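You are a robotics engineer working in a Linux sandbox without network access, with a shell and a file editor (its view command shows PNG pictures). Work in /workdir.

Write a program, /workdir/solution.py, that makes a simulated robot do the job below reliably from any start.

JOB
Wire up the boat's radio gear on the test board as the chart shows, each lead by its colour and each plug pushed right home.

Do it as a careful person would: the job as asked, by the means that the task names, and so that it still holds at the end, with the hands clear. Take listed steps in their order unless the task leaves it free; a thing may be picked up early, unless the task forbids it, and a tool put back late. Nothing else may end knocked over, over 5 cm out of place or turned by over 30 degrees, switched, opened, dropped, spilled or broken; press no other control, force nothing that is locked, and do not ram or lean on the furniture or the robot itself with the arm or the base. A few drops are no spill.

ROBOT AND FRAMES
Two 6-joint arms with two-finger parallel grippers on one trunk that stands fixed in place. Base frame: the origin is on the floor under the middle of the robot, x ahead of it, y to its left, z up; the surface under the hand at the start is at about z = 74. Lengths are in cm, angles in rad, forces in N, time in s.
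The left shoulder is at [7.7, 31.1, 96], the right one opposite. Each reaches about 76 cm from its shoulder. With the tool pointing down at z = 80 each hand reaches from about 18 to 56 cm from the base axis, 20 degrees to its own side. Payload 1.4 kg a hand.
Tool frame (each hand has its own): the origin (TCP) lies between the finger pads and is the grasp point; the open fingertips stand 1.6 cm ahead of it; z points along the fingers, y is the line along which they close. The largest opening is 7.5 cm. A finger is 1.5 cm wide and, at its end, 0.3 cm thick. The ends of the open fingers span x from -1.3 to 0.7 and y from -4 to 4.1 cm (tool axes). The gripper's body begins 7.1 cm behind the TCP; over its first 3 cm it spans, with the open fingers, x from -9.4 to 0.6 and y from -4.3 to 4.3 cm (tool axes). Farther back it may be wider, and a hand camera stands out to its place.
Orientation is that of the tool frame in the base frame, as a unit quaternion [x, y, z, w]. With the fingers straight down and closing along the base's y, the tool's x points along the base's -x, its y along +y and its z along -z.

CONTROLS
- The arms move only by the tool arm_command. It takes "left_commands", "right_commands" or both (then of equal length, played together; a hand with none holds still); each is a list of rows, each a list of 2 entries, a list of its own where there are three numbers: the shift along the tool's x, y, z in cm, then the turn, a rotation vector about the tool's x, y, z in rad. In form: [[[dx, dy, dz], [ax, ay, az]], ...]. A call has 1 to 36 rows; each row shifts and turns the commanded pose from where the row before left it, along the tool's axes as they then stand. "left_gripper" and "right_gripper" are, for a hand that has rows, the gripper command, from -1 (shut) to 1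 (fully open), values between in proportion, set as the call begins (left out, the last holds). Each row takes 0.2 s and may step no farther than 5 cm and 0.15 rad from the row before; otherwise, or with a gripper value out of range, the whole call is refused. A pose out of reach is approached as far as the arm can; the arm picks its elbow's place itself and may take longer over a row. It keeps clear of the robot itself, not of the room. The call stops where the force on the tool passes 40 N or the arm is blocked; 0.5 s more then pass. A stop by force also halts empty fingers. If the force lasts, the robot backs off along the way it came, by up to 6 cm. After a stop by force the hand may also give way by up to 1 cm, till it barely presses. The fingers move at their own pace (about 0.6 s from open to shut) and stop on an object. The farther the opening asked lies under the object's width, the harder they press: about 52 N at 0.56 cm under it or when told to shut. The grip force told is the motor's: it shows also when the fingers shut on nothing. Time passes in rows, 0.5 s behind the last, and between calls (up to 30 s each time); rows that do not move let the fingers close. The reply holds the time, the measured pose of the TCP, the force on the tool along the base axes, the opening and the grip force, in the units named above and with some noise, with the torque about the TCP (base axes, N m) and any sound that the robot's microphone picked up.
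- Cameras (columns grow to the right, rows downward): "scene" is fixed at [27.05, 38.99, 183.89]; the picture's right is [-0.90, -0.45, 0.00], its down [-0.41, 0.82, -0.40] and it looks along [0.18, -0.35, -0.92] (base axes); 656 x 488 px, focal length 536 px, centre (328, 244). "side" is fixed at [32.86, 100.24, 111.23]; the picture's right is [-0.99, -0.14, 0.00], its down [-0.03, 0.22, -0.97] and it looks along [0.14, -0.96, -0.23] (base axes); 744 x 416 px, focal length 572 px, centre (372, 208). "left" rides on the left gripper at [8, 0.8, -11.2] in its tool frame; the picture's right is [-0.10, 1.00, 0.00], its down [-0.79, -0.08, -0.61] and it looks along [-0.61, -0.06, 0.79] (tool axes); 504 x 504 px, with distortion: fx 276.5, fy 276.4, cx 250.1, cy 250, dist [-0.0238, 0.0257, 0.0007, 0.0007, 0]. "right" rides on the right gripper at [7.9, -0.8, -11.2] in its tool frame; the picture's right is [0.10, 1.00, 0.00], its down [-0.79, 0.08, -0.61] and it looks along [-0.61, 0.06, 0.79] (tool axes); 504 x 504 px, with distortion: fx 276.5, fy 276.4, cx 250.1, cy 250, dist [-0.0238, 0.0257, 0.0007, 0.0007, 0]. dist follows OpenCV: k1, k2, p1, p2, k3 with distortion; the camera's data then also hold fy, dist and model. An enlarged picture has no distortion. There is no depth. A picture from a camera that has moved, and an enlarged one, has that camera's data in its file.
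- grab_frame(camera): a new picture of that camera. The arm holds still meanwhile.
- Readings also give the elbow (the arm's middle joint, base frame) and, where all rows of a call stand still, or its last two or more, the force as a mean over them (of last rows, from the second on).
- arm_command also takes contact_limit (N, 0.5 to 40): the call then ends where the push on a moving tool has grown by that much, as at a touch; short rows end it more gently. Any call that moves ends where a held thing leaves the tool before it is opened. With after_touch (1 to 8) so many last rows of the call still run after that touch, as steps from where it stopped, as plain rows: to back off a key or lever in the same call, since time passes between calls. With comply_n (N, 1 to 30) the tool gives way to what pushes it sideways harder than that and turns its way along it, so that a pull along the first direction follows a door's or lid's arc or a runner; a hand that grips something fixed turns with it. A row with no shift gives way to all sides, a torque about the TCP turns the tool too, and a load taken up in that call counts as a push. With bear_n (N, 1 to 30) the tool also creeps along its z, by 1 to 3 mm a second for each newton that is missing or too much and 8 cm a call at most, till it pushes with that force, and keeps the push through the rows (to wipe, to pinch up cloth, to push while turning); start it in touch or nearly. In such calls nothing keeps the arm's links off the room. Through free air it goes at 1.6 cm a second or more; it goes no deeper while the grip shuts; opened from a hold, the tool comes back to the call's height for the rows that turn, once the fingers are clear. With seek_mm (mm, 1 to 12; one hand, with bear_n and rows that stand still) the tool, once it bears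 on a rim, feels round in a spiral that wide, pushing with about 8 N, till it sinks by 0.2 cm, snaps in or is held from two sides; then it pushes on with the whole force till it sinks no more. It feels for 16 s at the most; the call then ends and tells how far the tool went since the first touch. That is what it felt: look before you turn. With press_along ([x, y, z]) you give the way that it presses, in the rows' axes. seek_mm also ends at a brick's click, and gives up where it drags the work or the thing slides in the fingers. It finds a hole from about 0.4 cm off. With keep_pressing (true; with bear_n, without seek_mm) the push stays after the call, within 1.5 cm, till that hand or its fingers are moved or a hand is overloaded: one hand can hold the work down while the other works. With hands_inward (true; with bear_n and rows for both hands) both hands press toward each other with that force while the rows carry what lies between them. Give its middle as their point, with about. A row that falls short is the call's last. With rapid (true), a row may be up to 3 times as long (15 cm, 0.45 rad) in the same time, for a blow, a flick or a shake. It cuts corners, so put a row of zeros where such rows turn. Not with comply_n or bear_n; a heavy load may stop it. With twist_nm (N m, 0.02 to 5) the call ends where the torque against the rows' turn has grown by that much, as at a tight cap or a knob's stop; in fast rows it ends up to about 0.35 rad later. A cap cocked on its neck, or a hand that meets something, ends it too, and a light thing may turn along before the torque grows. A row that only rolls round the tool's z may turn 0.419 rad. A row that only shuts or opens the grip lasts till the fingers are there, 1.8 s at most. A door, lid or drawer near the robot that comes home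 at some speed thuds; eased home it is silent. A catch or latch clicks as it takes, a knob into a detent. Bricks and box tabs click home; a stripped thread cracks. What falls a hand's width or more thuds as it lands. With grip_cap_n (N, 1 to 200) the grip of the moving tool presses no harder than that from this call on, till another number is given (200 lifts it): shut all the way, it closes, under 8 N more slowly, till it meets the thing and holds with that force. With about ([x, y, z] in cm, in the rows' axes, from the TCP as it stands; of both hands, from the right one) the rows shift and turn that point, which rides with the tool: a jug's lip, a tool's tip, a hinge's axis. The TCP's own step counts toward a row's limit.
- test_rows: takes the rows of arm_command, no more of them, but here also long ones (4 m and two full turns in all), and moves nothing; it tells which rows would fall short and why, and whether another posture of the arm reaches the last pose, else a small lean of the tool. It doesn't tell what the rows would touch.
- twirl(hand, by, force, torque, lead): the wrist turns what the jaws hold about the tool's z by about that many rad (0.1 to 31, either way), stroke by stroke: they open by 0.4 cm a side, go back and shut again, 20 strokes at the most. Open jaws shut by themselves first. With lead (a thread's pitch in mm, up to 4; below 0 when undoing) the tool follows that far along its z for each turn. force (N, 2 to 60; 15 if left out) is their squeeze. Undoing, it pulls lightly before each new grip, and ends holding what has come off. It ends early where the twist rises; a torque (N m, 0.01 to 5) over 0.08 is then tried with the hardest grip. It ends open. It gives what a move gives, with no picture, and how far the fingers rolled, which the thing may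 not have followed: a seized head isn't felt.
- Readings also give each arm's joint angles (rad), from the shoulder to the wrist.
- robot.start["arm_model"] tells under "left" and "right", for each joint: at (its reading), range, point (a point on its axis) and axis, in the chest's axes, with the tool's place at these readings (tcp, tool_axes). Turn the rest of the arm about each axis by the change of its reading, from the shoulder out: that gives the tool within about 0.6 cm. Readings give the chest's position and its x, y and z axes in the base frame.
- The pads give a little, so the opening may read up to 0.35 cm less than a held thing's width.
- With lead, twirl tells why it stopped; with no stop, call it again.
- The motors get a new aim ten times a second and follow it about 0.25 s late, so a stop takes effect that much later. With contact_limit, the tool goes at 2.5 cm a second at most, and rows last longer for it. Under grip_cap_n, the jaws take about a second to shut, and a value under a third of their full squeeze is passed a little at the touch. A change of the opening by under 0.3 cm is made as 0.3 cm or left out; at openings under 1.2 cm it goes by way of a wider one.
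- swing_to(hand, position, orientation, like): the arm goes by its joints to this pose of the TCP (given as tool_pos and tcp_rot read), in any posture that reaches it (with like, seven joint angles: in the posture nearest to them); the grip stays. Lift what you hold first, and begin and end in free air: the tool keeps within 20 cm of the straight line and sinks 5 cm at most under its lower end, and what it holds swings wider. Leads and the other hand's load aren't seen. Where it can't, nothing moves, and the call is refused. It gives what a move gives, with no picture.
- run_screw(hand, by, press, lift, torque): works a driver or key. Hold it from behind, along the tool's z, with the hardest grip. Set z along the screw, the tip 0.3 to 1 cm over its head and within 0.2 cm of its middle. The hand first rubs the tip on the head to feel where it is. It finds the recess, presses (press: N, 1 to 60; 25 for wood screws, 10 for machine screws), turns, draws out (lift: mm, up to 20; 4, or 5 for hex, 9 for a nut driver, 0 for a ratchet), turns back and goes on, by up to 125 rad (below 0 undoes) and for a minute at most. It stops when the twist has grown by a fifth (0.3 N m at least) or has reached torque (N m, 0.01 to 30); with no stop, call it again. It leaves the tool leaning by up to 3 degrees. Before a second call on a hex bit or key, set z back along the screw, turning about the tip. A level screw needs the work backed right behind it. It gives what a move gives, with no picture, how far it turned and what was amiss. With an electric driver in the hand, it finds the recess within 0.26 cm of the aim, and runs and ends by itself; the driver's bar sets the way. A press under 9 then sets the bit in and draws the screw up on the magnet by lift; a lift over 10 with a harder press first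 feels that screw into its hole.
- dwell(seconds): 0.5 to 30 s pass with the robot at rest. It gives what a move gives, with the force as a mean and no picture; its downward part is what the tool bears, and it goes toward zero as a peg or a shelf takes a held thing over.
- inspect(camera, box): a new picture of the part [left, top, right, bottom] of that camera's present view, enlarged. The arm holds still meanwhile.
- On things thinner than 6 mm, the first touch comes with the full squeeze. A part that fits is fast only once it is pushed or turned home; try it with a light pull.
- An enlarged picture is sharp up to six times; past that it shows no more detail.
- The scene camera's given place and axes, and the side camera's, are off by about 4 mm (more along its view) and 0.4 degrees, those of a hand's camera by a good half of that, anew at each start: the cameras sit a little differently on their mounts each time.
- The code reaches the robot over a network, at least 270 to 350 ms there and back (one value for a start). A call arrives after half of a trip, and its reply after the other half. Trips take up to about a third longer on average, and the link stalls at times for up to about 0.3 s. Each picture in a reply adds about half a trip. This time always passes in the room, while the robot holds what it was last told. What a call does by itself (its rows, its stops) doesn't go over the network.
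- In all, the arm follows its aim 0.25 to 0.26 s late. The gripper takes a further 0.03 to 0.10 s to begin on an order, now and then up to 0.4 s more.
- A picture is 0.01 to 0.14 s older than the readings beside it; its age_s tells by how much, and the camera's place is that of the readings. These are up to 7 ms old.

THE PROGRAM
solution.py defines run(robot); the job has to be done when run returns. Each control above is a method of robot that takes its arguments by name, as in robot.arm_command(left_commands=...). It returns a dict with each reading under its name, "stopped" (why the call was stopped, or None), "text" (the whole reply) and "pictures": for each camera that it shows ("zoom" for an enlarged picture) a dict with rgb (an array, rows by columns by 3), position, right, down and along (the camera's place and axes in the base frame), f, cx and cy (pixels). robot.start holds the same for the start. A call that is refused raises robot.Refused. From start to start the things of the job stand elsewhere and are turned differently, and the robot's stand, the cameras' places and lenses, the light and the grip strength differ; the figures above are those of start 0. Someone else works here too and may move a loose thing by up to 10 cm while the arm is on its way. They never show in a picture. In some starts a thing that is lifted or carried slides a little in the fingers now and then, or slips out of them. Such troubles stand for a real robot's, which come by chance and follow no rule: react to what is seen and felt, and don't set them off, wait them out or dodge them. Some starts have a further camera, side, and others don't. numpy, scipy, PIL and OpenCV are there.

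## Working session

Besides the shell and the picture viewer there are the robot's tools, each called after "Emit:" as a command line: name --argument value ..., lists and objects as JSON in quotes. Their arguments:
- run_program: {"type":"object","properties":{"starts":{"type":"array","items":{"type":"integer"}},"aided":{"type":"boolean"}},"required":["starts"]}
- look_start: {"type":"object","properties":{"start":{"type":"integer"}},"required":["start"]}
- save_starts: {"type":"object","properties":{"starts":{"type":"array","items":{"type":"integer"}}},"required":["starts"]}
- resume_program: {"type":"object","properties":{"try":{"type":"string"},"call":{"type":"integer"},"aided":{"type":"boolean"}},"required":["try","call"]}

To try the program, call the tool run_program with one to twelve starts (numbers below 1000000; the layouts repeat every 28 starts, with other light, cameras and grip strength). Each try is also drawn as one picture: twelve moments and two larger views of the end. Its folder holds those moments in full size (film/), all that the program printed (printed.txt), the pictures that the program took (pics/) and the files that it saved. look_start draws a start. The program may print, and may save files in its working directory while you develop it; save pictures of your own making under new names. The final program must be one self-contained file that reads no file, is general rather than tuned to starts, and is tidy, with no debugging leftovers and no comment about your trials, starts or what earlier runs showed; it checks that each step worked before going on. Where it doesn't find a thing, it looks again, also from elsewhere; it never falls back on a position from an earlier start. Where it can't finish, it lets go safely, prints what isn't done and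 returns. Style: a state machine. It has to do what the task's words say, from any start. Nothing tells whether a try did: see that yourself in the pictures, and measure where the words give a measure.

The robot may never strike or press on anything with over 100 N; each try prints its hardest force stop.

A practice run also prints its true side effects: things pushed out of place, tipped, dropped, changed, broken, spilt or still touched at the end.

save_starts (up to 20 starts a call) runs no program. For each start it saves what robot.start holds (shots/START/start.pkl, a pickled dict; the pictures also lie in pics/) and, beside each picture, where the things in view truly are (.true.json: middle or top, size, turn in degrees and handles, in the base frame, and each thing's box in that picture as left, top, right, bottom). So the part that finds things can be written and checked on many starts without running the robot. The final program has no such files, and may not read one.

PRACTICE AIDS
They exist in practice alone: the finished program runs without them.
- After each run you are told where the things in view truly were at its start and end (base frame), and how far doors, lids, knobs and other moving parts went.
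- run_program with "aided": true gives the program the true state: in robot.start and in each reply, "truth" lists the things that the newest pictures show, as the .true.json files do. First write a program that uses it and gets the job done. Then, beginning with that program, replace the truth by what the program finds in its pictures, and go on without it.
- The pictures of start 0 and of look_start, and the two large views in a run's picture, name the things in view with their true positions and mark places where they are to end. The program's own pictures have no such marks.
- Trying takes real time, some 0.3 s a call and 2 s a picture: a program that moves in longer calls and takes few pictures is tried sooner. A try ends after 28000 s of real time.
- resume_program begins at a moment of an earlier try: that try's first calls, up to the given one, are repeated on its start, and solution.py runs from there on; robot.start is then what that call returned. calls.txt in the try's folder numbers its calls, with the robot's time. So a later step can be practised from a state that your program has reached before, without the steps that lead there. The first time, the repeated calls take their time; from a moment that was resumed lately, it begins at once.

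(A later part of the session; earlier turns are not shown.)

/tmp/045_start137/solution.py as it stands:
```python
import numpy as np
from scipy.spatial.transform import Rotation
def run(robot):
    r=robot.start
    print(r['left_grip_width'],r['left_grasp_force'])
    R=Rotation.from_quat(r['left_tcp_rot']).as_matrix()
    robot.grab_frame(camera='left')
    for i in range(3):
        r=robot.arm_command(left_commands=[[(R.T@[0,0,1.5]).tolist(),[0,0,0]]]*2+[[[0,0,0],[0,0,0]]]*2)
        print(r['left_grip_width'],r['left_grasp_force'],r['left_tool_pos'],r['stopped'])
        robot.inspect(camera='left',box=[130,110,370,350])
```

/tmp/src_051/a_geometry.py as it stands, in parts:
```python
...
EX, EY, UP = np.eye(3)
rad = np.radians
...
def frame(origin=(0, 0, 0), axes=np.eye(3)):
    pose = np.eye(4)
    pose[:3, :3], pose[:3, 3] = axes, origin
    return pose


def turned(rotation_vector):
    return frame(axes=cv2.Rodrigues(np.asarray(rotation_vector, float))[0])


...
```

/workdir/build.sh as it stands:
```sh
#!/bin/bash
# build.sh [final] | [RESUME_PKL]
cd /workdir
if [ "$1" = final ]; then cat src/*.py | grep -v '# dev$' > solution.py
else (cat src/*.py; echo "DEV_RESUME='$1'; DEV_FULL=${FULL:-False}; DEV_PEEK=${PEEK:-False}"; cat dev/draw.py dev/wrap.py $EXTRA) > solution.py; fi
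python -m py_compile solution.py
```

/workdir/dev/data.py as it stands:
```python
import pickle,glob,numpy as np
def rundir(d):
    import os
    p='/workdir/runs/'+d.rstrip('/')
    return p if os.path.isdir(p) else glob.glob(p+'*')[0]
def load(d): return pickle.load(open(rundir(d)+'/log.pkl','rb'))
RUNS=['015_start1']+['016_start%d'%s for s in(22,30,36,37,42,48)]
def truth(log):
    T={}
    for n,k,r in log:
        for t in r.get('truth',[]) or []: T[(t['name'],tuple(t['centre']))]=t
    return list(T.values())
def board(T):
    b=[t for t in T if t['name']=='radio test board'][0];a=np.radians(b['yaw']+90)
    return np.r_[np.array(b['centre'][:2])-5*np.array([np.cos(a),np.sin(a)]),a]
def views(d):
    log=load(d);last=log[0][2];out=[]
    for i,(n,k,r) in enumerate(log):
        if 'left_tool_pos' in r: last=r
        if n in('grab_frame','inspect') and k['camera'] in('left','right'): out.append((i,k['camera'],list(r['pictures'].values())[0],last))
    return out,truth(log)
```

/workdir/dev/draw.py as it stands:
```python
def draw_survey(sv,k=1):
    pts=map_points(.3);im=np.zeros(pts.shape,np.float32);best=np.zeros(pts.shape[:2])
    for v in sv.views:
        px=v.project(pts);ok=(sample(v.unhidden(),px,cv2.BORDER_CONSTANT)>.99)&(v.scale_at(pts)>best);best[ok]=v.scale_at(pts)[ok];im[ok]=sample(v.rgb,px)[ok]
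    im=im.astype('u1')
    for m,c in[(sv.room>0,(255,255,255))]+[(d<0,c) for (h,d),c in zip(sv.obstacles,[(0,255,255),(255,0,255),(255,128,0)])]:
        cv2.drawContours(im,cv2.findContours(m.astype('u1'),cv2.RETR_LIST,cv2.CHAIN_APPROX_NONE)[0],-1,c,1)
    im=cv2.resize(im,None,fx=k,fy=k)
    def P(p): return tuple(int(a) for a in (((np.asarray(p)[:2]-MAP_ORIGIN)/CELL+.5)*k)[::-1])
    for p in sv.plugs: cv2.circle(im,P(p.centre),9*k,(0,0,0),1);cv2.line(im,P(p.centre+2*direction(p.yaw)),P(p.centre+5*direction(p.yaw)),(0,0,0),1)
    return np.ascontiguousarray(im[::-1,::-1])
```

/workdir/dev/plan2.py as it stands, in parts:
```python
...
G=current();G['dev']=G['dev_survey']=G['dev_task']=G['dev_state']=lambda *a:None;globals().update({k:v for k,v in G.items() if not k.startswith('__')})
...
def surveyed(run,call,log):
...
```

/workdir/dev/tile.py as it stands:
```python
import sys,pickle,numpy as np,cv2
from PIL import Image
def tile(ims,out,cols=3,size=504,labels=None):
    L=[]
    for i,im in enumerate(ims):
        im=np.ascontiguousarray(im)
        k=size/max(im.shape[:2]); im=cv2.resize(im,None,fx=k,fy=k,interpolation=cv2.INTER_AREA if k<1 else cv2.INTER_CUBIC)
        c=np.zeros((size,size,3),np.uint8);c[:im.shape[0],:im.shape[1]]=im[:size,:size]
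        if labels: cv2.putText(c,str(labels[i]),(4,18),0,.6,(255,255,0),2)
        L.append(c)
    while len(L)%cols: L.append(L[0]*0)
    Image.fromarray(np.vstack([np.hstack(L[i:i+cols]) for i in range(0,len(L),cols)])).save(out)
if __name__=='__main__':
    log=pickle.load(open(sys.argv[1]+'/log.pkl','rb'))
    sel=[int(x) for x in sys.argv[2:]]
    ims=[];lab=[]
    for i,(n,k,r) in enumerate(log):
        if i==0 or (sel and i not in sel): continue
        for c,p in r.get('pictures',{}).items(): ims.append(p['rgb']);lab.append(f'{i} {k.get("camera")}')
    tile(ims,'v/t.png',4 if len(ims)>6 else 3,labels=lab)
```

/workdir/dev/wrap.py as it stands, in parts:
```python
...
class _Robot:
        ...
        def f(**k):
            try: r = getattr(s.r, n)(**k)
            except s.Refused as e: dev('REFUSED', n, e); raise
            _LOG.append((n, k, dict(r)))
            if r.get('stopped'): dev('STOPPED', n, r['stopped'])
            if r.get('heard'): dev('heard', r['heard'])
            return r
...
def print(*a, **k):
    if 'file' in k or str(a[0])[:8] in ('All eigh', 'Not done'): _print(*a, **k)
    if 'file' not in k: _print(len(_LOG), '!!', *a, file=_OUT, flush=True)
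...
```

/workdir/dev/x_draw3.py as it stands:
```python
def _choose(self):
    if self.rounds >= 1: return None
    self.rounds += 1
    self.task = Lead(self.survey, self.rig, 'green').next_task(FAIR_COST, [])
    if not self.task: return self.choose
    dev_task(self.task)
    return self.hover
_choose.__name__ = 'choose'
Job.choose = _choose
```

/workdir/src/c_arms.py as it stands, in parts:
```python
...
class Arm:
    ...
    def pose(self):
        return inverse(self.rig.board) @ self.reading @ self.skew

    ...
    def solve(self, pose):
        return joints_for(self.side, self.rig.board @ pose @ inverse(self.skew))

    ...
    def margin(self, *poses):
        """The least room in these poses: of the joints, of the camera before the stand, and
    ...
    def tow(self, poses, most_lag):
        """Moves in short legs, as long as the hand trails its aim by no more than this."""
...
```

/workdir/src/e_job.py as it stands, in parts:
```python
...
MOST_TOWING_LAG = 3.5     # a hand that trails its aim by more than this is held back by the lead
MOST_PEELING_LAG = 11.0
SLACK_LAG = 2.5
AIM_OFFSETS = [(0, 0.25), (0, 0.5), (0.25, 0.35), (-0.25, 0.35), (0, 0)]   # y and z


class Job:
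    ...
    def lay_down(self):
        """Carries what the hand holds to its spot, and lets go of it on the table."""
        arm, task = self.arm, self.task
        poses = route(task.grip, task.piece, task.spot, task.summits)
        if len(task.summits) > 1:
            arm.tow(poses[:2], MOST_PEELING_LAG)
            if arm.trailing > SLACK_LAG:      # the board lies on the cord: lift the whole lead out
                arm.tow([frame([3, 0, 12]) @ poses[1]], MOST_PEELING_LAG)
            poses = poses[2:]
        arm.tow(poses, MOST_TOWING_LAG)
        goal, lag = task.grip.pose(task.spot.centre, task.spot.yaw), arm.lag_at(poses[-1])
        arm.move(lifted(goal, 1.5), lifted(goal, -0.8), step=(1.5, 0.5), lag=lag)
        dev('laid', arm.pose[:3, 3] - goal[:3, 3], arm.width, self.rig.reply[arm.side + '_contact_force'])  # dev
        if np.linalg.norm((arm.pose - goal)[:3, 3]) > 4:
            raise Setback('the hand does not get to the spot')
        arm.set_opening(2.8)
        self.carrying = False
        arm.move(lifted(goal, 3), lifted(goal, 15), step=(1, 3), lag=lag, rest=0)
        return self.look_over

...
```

```bash
cd /workdir && for n in 25 221 53; do echo == $n; awk '/TASK green/{s=1} s&&/ (TASK|tow|board|!!|laid|heard|STOPPED) /' runs/052_start$n/dev.txt | cut -c1-150; done; ls runs/052_start25/film; python - <<'E'
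import sys;sys.path.insert(0,'/workdir/dev')
from tile import tile
import glob,numpy as np
from PIL import Image
fs=sorted(glob.glob('/workdir/runs/052_start25/film/*'))
tile([np.array(Image.open(f).convert('RGB')) for f in fs[3:12]],'/workdir/v/t.png',3,size=480,labels=[f.split('/')[-1] for f in fs[3:12]])
E
```

```text
== 25
5 TASK green [-6.6 24.2] -180.00 left [20.  0.  0.] True 3.20 cost 4.60 socket None ('spot', array([-21.4,  -2.2]), -132) [[-3.0, 30.0, 26.0], [-28.0,
15 tow 3.72 [-9. 26.  5.] [2.8, -4.5, -9.7]
16 tow 2.64 [-8. 29. 11.] [0.4, -2.2, -6.6]
17 tow 4.82 [-8. 29. 15.] [0.2, -1.6, -8.9]
18 tow 6.11 [-7. 29. 20.] [1.6, -2.1, -11.3]
19 tow 7.20 [-6. 29. 21.] [1.1, -2.8, -11.9]
20 tow 6.10 [-5. 29. 29.] [-3.2, -3.1, -15.1]
21 tow 5.05 [-2. 29. 35.] [-3.9, -3.5, -14.3]
22 tow 2.50 [-8. 30. 35.] [-0.2, -0.4, -1.8]
23 tow 0.85 [-13.  30.  34.] [1.3, -0.4, 0.6]
24 tow 0.62 [-18.  30.  32.] [0.9, -1.7, 1.2]
25 tow 0.82 [-24.  30.  30.] [3.0, -1.3, -0.1]
26 tow 1.25 [-28.  28.  28.] [3.3, 0.8, -0.5]
27 tow 0.64 [-28.  22.  27.] [-0.1, 0.3, -2.5]
28 tow 0.37 [-28.  17.  26.] [0.4, 0.8, -2.3]
29 tow 0.57 [-28.  13.  24.] [0.0, 2.4, -2.0]
30 tow 1.18 [-27.  10.  22.] [-0.1, 2.2, -0.3]
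31 tow 1.34 [-26.   6.  18.] [0.3, 1.7, -1.2]
32 tow 1.42 [-24.   3.  14.] [-1.1, 2.0, -0.7]
33 tow 1.39 [-23.  -0.  10.] [-1.1, 2.7, 0.4]
34 tow 1.23 [-22.  -1.   8.] [-1.5, 3.0, -0.1]
35 laid [ 0.61 -0.85  2.3 ] 1.09 [-1.3, 0.6, 15.5]
42 board [47.16  0.42] 7.21 skews [ 0.31 -0.    1.48  1.82 -1.37 -1.02] [-0.04 -0.11  1.   -0.73 -2.79  1.5 ]
42 !! Not done: blue (2 not home), yellow (2 not home), green (2 not home), red (2 not home)
== 221
5 TASK green [-6.4 24.4] -180.00 left [20.  0.  0.] True 3.20 cost 4.81 socket None ('spot', array([-21.4,  -5. ]), -132) [[-3.0, 30.0, 26.0], [-28.0,
15 tow 3.47 [-8. 26.  6.] [2.5, -4.4, -8.3]
16 tow 1.87 [-8. 30. 12.] [0.1, -1.4, -4.6]
17 tow 5.12 [-8. 29. 15.] [0.5, -1.1, -10.6]
18 tow 6.05 [-7. 30. 20.] [0.7, -0.9, -9.9]
19 tow 6.78 [-6. 30. 22.] [0.5, -1.8, -9.9]
20 tow 2.21 [-3. 30. 32.] [-3.3, -0.4, -5.3]
21 tow 0.81 [-1. 30. 39.] [-1.2, -1.0, -1.6]
22 tow 0.54 [-7. 30. 37.] [1.6, 0.2, 1.8]
23 tow 0.33 [-13.  30.  34.] [2.4, -0.4, 2.3]
24 tow 0.41 [-18.  31.  32.] [1.1, 0.1, 1.8]
25 tow 0.98 [-24.  31.  30.] [1.8, -0.7, 1.3]
26 tow 0.94 [-28.  29.  28.] [1.2, 0.6, 2.0]
27 tow 0.59 [-28.  24.  27.] [0.5, 1.6, -1.5]
28 tow 0.76 [-29.  20.  26.] [0.9, 1.4, -1.9]
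29 tow 0.66 [-28.  16.  26.] [1.0, 1.7, -1.3]
30 tow 0.78 [-28.  12.  24.] [0.3, 2.9, -2.2]
31 tow 1.28 [-27.   8.  21.] [0.0, 2.1, -1.3]
32 tow 1.28 [-25.   4.  18.] [-0.5, 3.2, -0.4]
33 tow 1.11 [-24.   0.  14.] [-2.4, 2.9, -0.6]
34 tow 1.33 [-23.  -3.  10.] [-2.0, 2.5, -0.4]
35 tow 0.95 [-22.  -5.   8.] [-1.3, 2.8, 1.5]
36 laid [ 0.94 -1.47  0.7 ] 1.09 [0.4, -0.6, 6.0]
43 board [50.29  1.62] -1.53 skews [-0.02 -0.   -0.11  0.83 -1.26  0.22] [-0.21  0.03  0.17 -1.17 -1.48  3.23]
43 !! Not done: blue (2 not home), yellow (2 not home), green (2 not home), red (2 not home)
== 53
5 TASK green [-6.4 24.4] -180.00 left [20.  0.  0.] True 3.20 cost 4.80 socket None ('spot', array([-21.4,  -5. ]), -132) [[-3.0, 30.0, 26.0], [-28.0,
15 tow 3.63 [-9. 26.  6.] [2.9, -3.8, -10.9]
16 tow 4.50 [-9. 29. 10.] [0.6, -4.2, -11.1]
17 tow 5.66 [-8. 29. 15.] [-0.3, -2.5, -10.0]
18 tow 5.93 [-7. 29. 20.] [0.0, -1.5, -9.6]
19 tow 5.85 [-6. 30. 22.] [1.0, -1.7, -8.7]
20 tow 1.01 [-1. 30. 34.] [-3.0, -0.9, -1.7]
21 tow 1.13 [ 0. 30. 41.] [-4.1, -0.4, -3.5]
22 tow 0.72 [-7. 30. 37.] [1.5, -0.4, 1.3]
23 tow 0.55 [-13.  30.  34.] [1.6, -1.0, 1.4]
24 tow 0.11 [-18.  30.  32.] [1.2, -0.4, 1.6]
25 tow 1.09 [-24.  31.  30.] [1.0, -0.1, 1.2]
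26 tow 0.88 [-28.  29.  28.] [0.5, 0.6, 0.9]
27 tow 0.53 [-28.  24.  27.] [0.3, 1.3, -0.6]
28 tow 0.82 [-29.  20.  26.] [0.3, 1.0, -1.7]
29 tow 0.66 [-28.  16.  25.] [0.4, 1.7, -2.0]
30 tow 0.59 [-28.  11.  24.] [-0.8, 1.6, -2.7]
31 tow 1.21 [-27.   8.  21.] [-1.0, 2.7, -1.3]
32 tow 1.26 [-25.   4.  18.] [-1.0, 2.1, -0.9]
33 tow 1.12 [-24.   0.  14.] [-0.8, 2.4, -1.2]
34 tow 0.97 [-23.  -3.  10.] [-1.4, 3.1, -0.1]
35 tow 1.06 [-22.  -4.   8.] [-1.8, 2.6, -0.3]
36 laid [ 0.8  -1.58  0.39] 1.08 [-0.4, -0.6, 2.0]
43 board [49.69  1.08] -0.76 skews [ 0.11 -0.08  0.2   0.87 -1.3   0.99] [-0.19  0.08  0.42 -0.99 -1.45  3.62]
43 !! Not done: blue (2 not home), yellow (2 not home), green (2 not home), red (2 not home)
00_0s.png
01_5s.png
02_12s.png
03_23s.png
04_28s.png
05_34s.png
06_40s.png
07_46s.png
08_52s.png
09_65s.png
10_70s.png
11_72s.png
```

View /workdir/v/t.png

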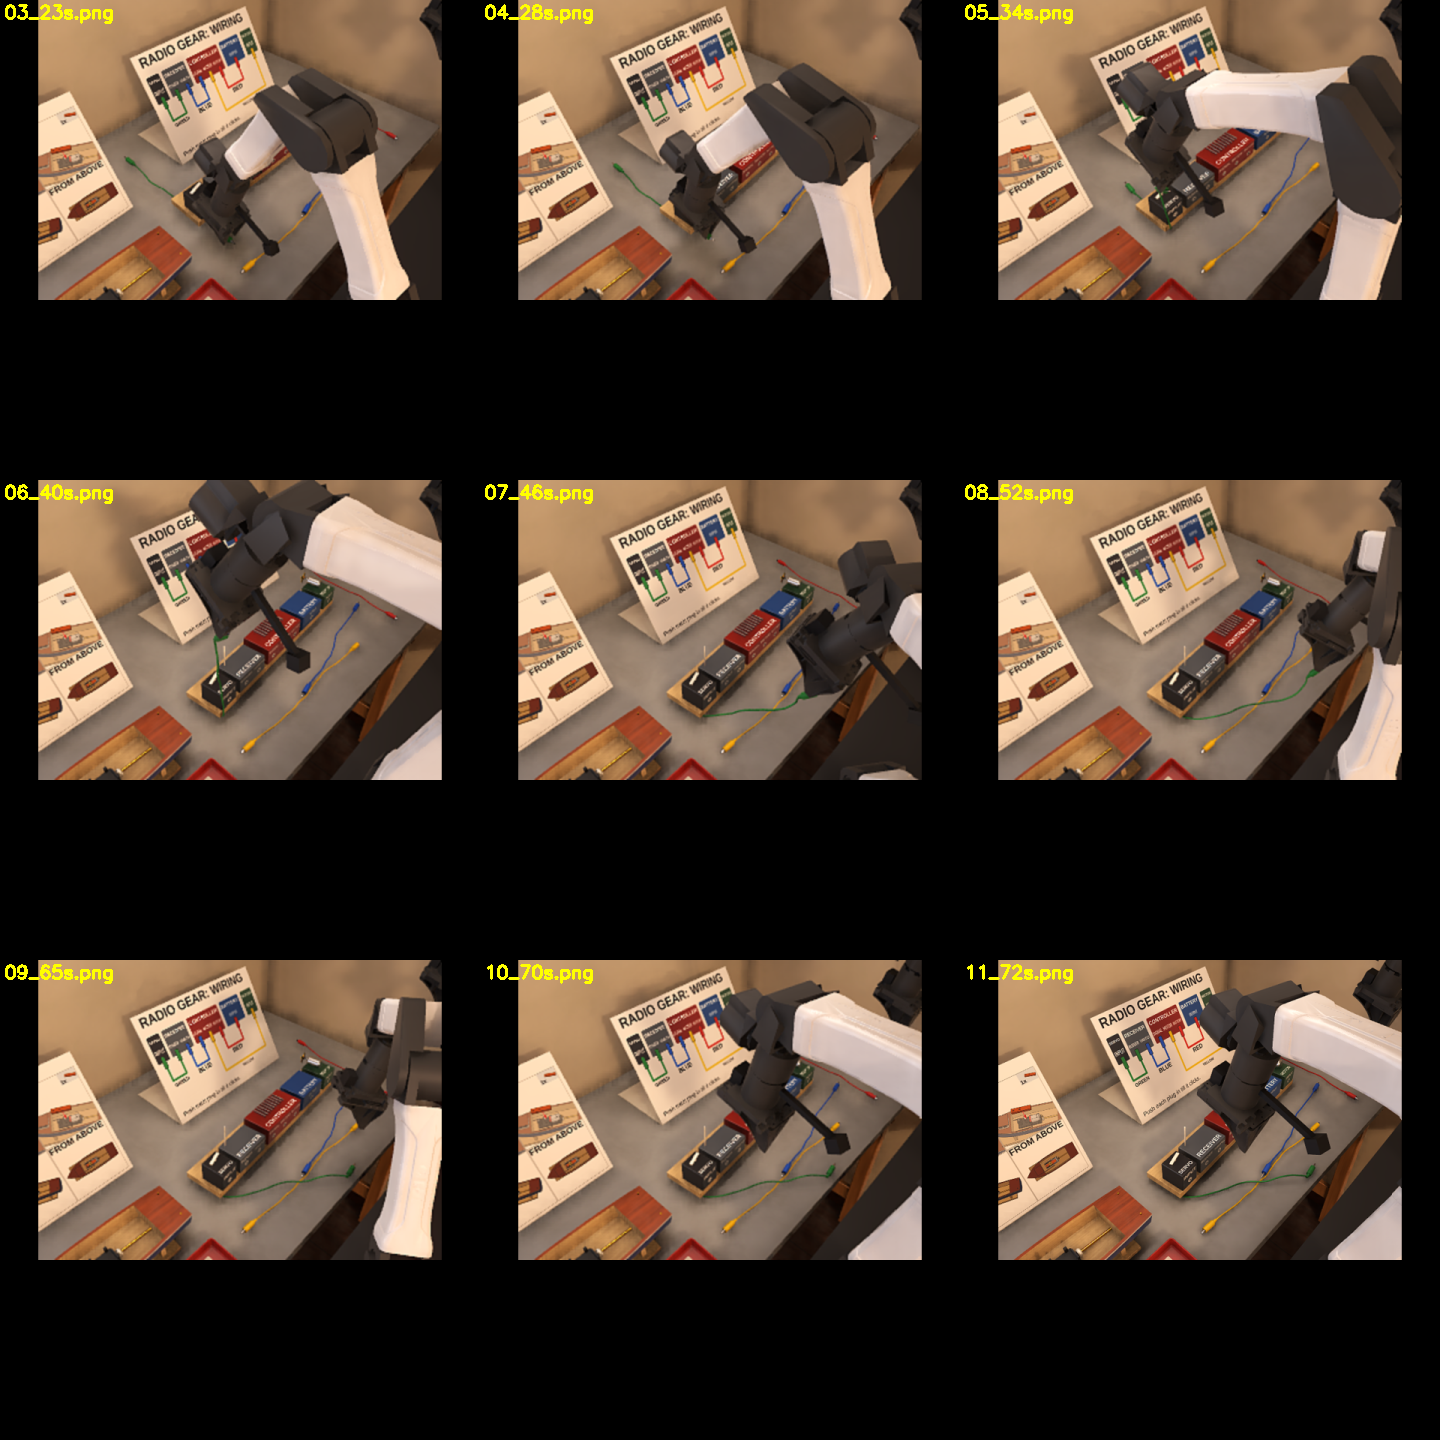

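```bash
cd /workdir && python - <<'E'
p='src/e_job.py';s=open(p).read()
s=s.replace('''            if arm.trailing > SLACK_LAG:      # the board lies on the cord: lift the whole lead out
                arm.tow([frame([3, 0, 12]) @ poses[1]], MOST_PEELING_LAG)
''','''            for shift in PEELING_SHIFTS:
                if arm.trailing > SLACK_LAG:
                    arm.tow([frame(shift) @ poses[1]], MOST_PEELING_LAG)
''')
s=s.replace('''MOST_PEELING_LAG = 11.0
SLACK_LAG = 2.5
''','''MOST_PEELING_LAG = 11.0
SLACK_LAG = 2.5           # while it trails by more than this, the board still lies on the lead,
PEELING_SHIFTS = [(3, 0, 12), (2, 0, 17), (1, 0, 22)]     # and the hand goes on up
''')
open(p,'w').write(s)
E
python - <<'E'
import sys;sys.path.insert(0,'/workdir/dev')
from plan2 import *
for run in ('052_start25','052_start16','051_start200','051_start217'):
    job=surveyed(run,0,load(run))
    for arm,y in zip(job.rig.arms,(30,-30)):
        g=G['Grip'](arm,rad(42),backward=True)
        print(run,arm.side,[round(arm.margin(G['frame'](s)@g.pose(np.array([-3,y,26.5]),np.pi)),2) for s in [(0,0,0),(3,0,12),(2,0,17),(1,0,22)]])
E
EXTRA=dev/x_draw3.py ./build.sh
```

```text
052_start25 left [np.float64(0.67), np.float64(0.26), np.float64(-0.1), np.float64(-0.14)]
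052_start25 right [np.float64(0.65), np.float64(0.22), np.float64(-0.11), np.float64(-0.17)]
052_start16 left [np.float64(0.63), np.float64(0.2), np.float64(-0.1), np.float64(-0.1)]
052_start16 right [np.float64(0.77), np.float64(0.41), np.float64(0.2), np.float64(-0.2)]
051_start200 left [np.float64(0.67), np.float64(0.28), np.float64(-0.01), np.float64(-0.1)]
051_start200 right [np.float64(0.69), np.float64(0.31), np.float64(0.05), np.float64(-0.16)]
051_start217 left [np.float64(0.64), np.float64(0.22), np.float64(-0.1), np.float64(-0.15)]
051_start217 right [np.float64(0.82), np.float64(0.48), np.float64(0.25), np.float64(-0.15)]
```

```bash
cd /workdir && python - <<'E'
import sys;sys.path.insert(0,'/workdir/dev')
from plan2 import *
job=surveyed('052_start25',0,load('052_start25'));arm=job.rig.arms[0]
print(G['JOINT_MIN'],G['JOINT_MAX'])
for pitch in (42,50,58,66):
  g=G['Grip'](arm,rad(pitch),backward=True)
  for s in [(3,0,12),(2,0,17),(-2,0,17),(1,0,22),(-3,0,22)]:
    p=G['frame'](s)@g.pose(np.array([-3,30,26.5]),np.pi)
    print(pitch,s,'%.2f'%arm.margin(p),arm.solve(p).round(2))
E
```

```text
[-2.58 -1.54  0.04 -1.54  0.04 -2.06] [3.02 2.06 3.05 1.54 3.11 2.06]
42 (3, 0, 12) 0.26 [-0.03  0.28  0.97  1.17  1.57 -0.03]
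42 (2, 0, 17) -0.10 [-0.03  0.56  0.24  1.61  1.57 -0.03]
42 (-2, 0, 17) 0.13 [-0.03  0.23  0.78  1.41  1.57 -0.03]
42 (1, 0, 22) -0.14 [-0.03  0.5   0.24  1.68  1.57 -0.03]
42 (-3, 0, 22) -0.21 [-0.03  0.43  0.24  1.74  1.56 -0.04]
50 (3, 0, 12) 0.42 [-0.03  0.11  1.28  0.89  1.56 -0.03]
50 (2, 0, 17) 0.25 [-0.03  0.19  0.94  1.14  1.56 -0.03]
50 (-2, 0, 17) 0.34 [-0.03  0.03  1.13  1.12  1.56 -0.03]
50 (1, 0, 22) -0.10 [-0.03  0.47  0.24  1.57  1.56 -0.03]
50 (-3, 0, 22) 0.09 [-0.04  0.22  0.61  1.45  1.56 -0.03]
58 (3, 0, 12) 0.54 [-0.03 -0.03  1.52  0.64  1.56 -0.03]
58 (2, 0, 17) 0.41 [-0.03  0.02  1.26  0.86  1.56 -0.03]
58 (-2, 0, 17) 0.48 [-0.04 -0.13  1.4   0.87  1.56 -0.03]
58 (1, 0, 22) 0.22 [-0.03  0.14  0.87  1.13  1.56 -0.03]
58 (-3, 0, 22) 0.30 [-0.04 -0.02  1.05  1.11  1.55 -0.03]
66 (3, 0, 12) 0.65 [-0.03 -0.14  1.74  0.4   1.56 -0.03]
66 (2, 0, 17) 0.54 [-0.03 -0.12  1.51  0.6   1.56 -0.03]
66 (-2, 0, 17) 0.59 [-0.04 -0.26  1.62  0.63  1.55 -0.03]
66 (1, 0, 22) 0.39 [-0.04 -0.05  1.22  0.83  1.55 -0.03]
66 (-3, 0, 22) 0.45 [-0.04 -0.19  1.34  0.85  1.55 -0.03]
```

```bash
cd /workdir && python - <<'E'
p='src/e_job.py';s=open(p).read()
s=s.replace('''            for shift in PEELING_SHIFTS:
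                if arm.trailing > SLACK_LAG:
                    arm.tow([frame(shift) @ poses[1]], MOST_PEELING_LAG)
''','''            for onward, up, pitch in PEELING_LIFTS:
                higher = frame([onward, 0, up]) @ poses[1] @ turned(-EY * rad(pitch))
                if arm.trailing > SLACK_LAG and arm.margin(higher) > 0.03:
                    arm.tow([higher], MOST_PEELING_LAG)
''')
s=s.replace('''PEELING_SHIFTS = [(3, 0, 12), (2, 0, 17), (1, 0, 22)]     # and the hand goes on up
''','''PEELING_LIFTS = [(3, 12, 0), (0, 17, 7), (-1, 21, 14)]    # and the hand goes on up: x, z, pitch
''')
open(p,'w').write(s)
E
EXTRA=dev/x_draw3.py ./build.sh
```

```text
(no output)
```

Emit:
run_program --starts '[25,305,333,361]' --aided true

```text
start 25: the program ran to its end; ended at 70 s after 42 calls; force stops 0; side effects: none; picture: runs/053_start25/film.png
truly, at the start (base frame, cm): green lead middle [61.5, 25.1, 74.3]; green plug middle [43.2, 25.1, 74.6], turned 90.0 degrees; green plug middle [79.8, 25.2, 74.6], turned -90.0 degrees; blue lead middle [38.9, -11.1, 74.2]; blue plug middle [35.1, 6.8, 74.6], turned 12.0 degrees; blue plug middle [42.7, -29.0, 74.6], turned -168.0 degrees; yellow lead middle [34.5, 6.7, 74.2]; yellow plug middle [35.0, 27.3, 74.6], turned -1.0 degrees; yellow plug middle [34.2, -13.9, 74.6], turned 179.0 degrees; red lead middle [51.1, -34.9, 74.2]; red plug middle [33.1, -32.4, 74.6], turned 82.0 degrees; red plug middle [68.9, -37.5, 74.6], turned -98.0 degrees; radio test board middle [54.4, 0.7, 80.4], turned -91.0 degrees; scrap tray middle [33.5, 41.0, 75.4], turned -90.0 degrees
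truly, at the end (base frame, cm): green lead middle [31.6, 14.6, 74.8]; green plug middle [29.6, -1.7, 74.6], turned 130.0 degrees; green plug middle [39.6, 29.3, 74.6], turned 141.0 degrees; blue lead middle [38.9, -11.1, 74.2]; blue plug middle [35.1, 6.8, 74.6], turned 12.0 degrees; blue plug middle [42.7, -29.0, 74.6], turned -168.0 degrees; yellow lead middle [34.5, 6.7, 74.2]; yellow plug middle [34.9, 27.3, 74.6], turned -1.0 degrees; yellow plug middle [34.2, -13.9, 74.6], turned 179.0 degrees; red lead middle [51.1, -34.9, 74.2]; red plug middle [33.1, -32.4, 74.6], turned 82.0 degrees; red plug middle [68.9, -37.5, 74.6], turned -98.0 degrees; scrap tray middle [33.5, 41.0, 75.4], turned -90.0 degrees; launch hull middle [47.0, 55.0, 79.0], turned -90.0 degrees; radio test board middle [53.9, 1.1, 80.2], turned -90.0 degrees; motor clamp middle [31.8, 57.0, 74.5], turned -95.0 degrees
Not done: blue (2 not home), yellow (2 not home), green (2 not home), red (2 not home)

start 305: the program ran to its end; ended at 73 s after 43 calls; force stops 0; side effects: none; picture: runs/053_start305/film.png
truly, at the start (base frame, cm): green lead middle [61.5, 25.1, 74.3]; green plug middle [43.2, 25.1, 74.6], turned 90.0 degrees; green plug middle [79.8, 25.2, 74.6], turned -90.0 degrees; blue lead middle [38.9, -11.1, 74.2]; blue plug middle [35.1, 6.8, 74.6], turned 12.0 degrees; blue plug middle [42.7, -29.0, 74.6], turned -168.0 degrees; yellow lead middle [34.5, 6.7, 74.2]; yellow plug middle [35.0, 27.3, 74.6], turned -1.0 degrees; yellow plug middle [34.2, -13.9, 74.6], turned 179.0 degrees; red lead middle [51.1, -34.9, 74.2]; red plug middle [33.1, -32.4, 74.6], turned 82.0 degrees; red plug middle [68.9, -37.5, 74.6], turned -98.0 degrees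; radio test board middle [54.4, 0.7, 80.4], turned -91.0 degrees; scrap tray middle [33.5, 41.0, 75.4], turned -90.0 degrees
truly, at the end (base frame, cm): green lead middle [32.7, 13.5, 74.9]; green plug middle [29.3, -3.2, 74.6], turned 128.0 degrees; green plug middle [39.9, 28.9, 74.6], turned 112.0 degrees; blue lead middle [38.9, -11.1, 74.2]; blue plug middle [35.1, 6.8, 74.6], turned 12.0 degrees; blue plug middle [42.7, -29.0, 74.6], turned -168.0 degrees; yellow lead middle [34.5, 6.7, 74.2]; yellow plug middle [34.9, 27.3, 74.6], turned -1.0 degrees; yellow plug middle [34.1, -13.9, 74.6], turned 179.0 degrees; red lead middle [51.1, -34.9, 74.2]; red plug middle [33.1, -32.4, 74.6], turned 82.0 degrees; red plug middle [68.9, -37.5, 74.6], turned -98.0 degrees; scrap tray middle [33.5, 41.0, 75.4], turned -90.0 degrees; launch hull middle [47.0, 55.0, 79.0], turned -90.0 degrees; motor clamp middle [31.8, 57.0, 74.5], turned -95.0 degrees; thumb nut middle [37.3, 57.0, 74.8], turned 0.0 degrees
Not done: blue (2 not home), yellow (2 not home), green (2 not home), red (2 not home)

start 333: the program ran to its end; ended at 70 s after 43 calls; force stops 0; side effects: none; picture: runs/053_start333/film.png
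truly, at the start (base frame, cm): green lead middle [61.5, 25.1, 74.3]; green plug middle [43.2, 25.1, 74.6], turned 90.0 degrees; green plug middle [79.8, 25.2, 74.6], turned -90.0 degrees; blue lead middle [38.9, -11.1, 74.2]; blue plug middle [35.1, 6.8, 74.6], turned 12.0 degrees; blue plug middle [42.7, -29.0, 74.6], turned -168.0 degrees; yellow lead middle [34.5, 6.7, 74.2]; yellow plug middle [35.0, 27.3, 74.6], turned -1.0 degrees; yellow plug middle [34.2, -13.9, 74.6], turned 179.0 degrees; red lead middle [51.1, -34.9, 74.2]; red plug middle [33.1, -32.4, 74.6], turned 82.0 degrees; red plug middle [68.9, -37.5, 74.6], turned -98.0 degrees; radio test board middle [54.4, 0.7, 80.4], turned -91.0 degrees; scrap tray middle [33.5, 41.0, 75.4], turned -90.0 degrees
truly, at the end (base frame, cm): green lead middle [31.1, 14.2, 75.1]; green plug middle [31.3, -2.5, 74.6], turned 136.0 degrees; green plug middle [36.9, 30.2, 74.8], turned 146.0 degrees; blue lead middle [38.9, -11.1, 74.2]; blue plug middle [35.1, 6.8, 74.6], turned 12.0 degrees; blue plug middle [42.7, -29.0, 74.6], turned -168.0 degrees; yellow lead middle [34.5, 6.7, 74.2]; yellow plug middle [34.9, 27.3, 74.6], turned -1.0 degrees; yellow plug middle [34.1, -13.9, 74.6], turned 179.0 degrees; red lead middle [51.1, -34.9, 74.2]; red plug middle [33.1, -32.4, 74.6], turned 82.0 degrees; red plug middle [68.9, -37.5, 74.6], turned -98.0 degrees; scrap tray middle [33.5, 41.0, 75.4], turned -90.0 degrees; launch hull middle [47.0, 55.0, 79.0], turned -90.0 degrees; motor clamp middle [31.8, 57.0, 74.5], turned -95.0 degrees; radio test board middle [54.3, 1.2, 80.2], turned -91.0 degrees
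Not done: blue (2 not home), yellow (2 not home), green (2 not home), red (2 not home)

start 361: the program ran to its end; ended at 70 s after 43 calls; force stops 0; side effects: none; picture: runs/053_start361/film.png
truly, at the start (base frame, cm): green lead middle [61.5, 25.1, 74.3]; green plug middle [43.2, 25.1, 74.6], turned 90.0 degrees; green plug middle [79.8, 25.2, 74.6], turned -90.0 degrees; blue lead middle [38.9, -11.1, 74.2]; blue plug middle [35.1, 6.8, 74.6], turned 12.0 degrees; blue plug middle [42.7, -29.0, 74.6], turned -168.0 degrees; yellow lead middle [34.5, 6.7, 74.2]; yellow plug middle [35.0, 27.3, 74.6], turned -1.0 degrees; yellow plug middle [34.2, -13.9, 74.6], turned 179.0 degrees; red lead middle [51.1, -34.9, 74.2]; red plug middle [33.1, -32.4, 74.6], turned 82.0 degrees; red plug middle [68.9, -37.5, 74.6], turned -98.0 degrees; scrap tray middle [33.5, 41.0, 75.4], turned -90.0 degrees; motor clamp middle [31.8, 57.0, 74.5], turned -95.0 degrees; thumb nut middle [37.3, 57.0, 74.8], turned 0.0 degrees; launch hull middle [47.0, 55.0, 79.0], turned -90.0 degrees
truly, at the end (base frame, cm): green lead middle [37.2, 10.7, 74.8]; green plug middle [41.3, -5.3, 74.6], turned 156.0 degrees; green plug middle [41.7, 26.4, 74.6], turned 95.0 degrees; blue lead middle [38.9, -11.1, 74.2]; blue plug middle [35.1, 6.8, 74.6], turned 12.0 degrees; blue plug middle [42.7, -29.0, 74.6], turned -168.0 degrees; yellow lead middle [34.5, 6.7, 74.2]; yellow plug middle [34.9, 27.3, 74.6], turned -1.0 degrees; yellow plug middle [34.2, -13.9, 74.6], turned 179.0 degrees; red lead middle [51.1, -34.9, 74.2]; red plug middle [33.1, -32.4, 74.6], turned 82.0 degrees; red plug middle [68.9, -37.5, 74.6], turned -98.0 degrees; scrap tray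 middle [33.5, 41.0, 75.4], turned -90.0 degrees; launch hull middle [47.0, 55.0, 79.0], turned -90.0 degrees; radio test board middle [53.8, 1.1, 80.2], turned -90.0 degrees; motor clamp middle [31.8, 57.0, 74.5], turned -95.0 degrees
Not done: blue (2 not home), yellow (2 not home), green (2 not home), red (2 not home)
```

```bash
cd /workdir && for n in 25 305 333 361; do awk '/TASK green/{s=1} s&&/ (tow|!!|heard) /{printf "%s@%s ", $3, $6}' runs/053_start$n/dev.txt | cut -c1-150; echo; done; ./build.sh
```

```text
2.84@6.] 4.04@10.] 4.90@15.] 5.96@20.] 6.67@22.] 0.83@34.] 0.86@40.] 0.78@37.] 0.59@34.] 0.58@32.] 0.99@30.] 1.10@28.] 0.76@27.] 0.51@26.] 0.57@24.] 1

3.39@6.] 4.46@10.] 5.11@15.] 6.15@20.] 6.55@22.] 1.88@32.] 1.34@41.] 0.75@37.] 0.46@34.] 0.22@32.] 1.06@30.] 1.12@28.] 0.70@27.] 0.61@26.] 0.63@24.] 1

3.39@6.] 4.28@10.] 5.19@15.] 6.27@20.] 6.76@22.] 1.94@32.] 2.66@37.] 0.95@44.] 0.66@40.] 0.42@37.] 0.40@34.] 1.07@31.] 1.18@29.] 0.59@27.] 0.68@25.] 0

3.39@6.] 4.32@10.] 5.20@15.] 6.14@20.] 6.40@22.] 0.51@34.] 0.95@40.] 0.68@37.] 0.42@34.] 0.46@32.] 1.11@30.] 1.05@28.] 0.57@27.] 0.68@26.] 0.61@26.] 0
```

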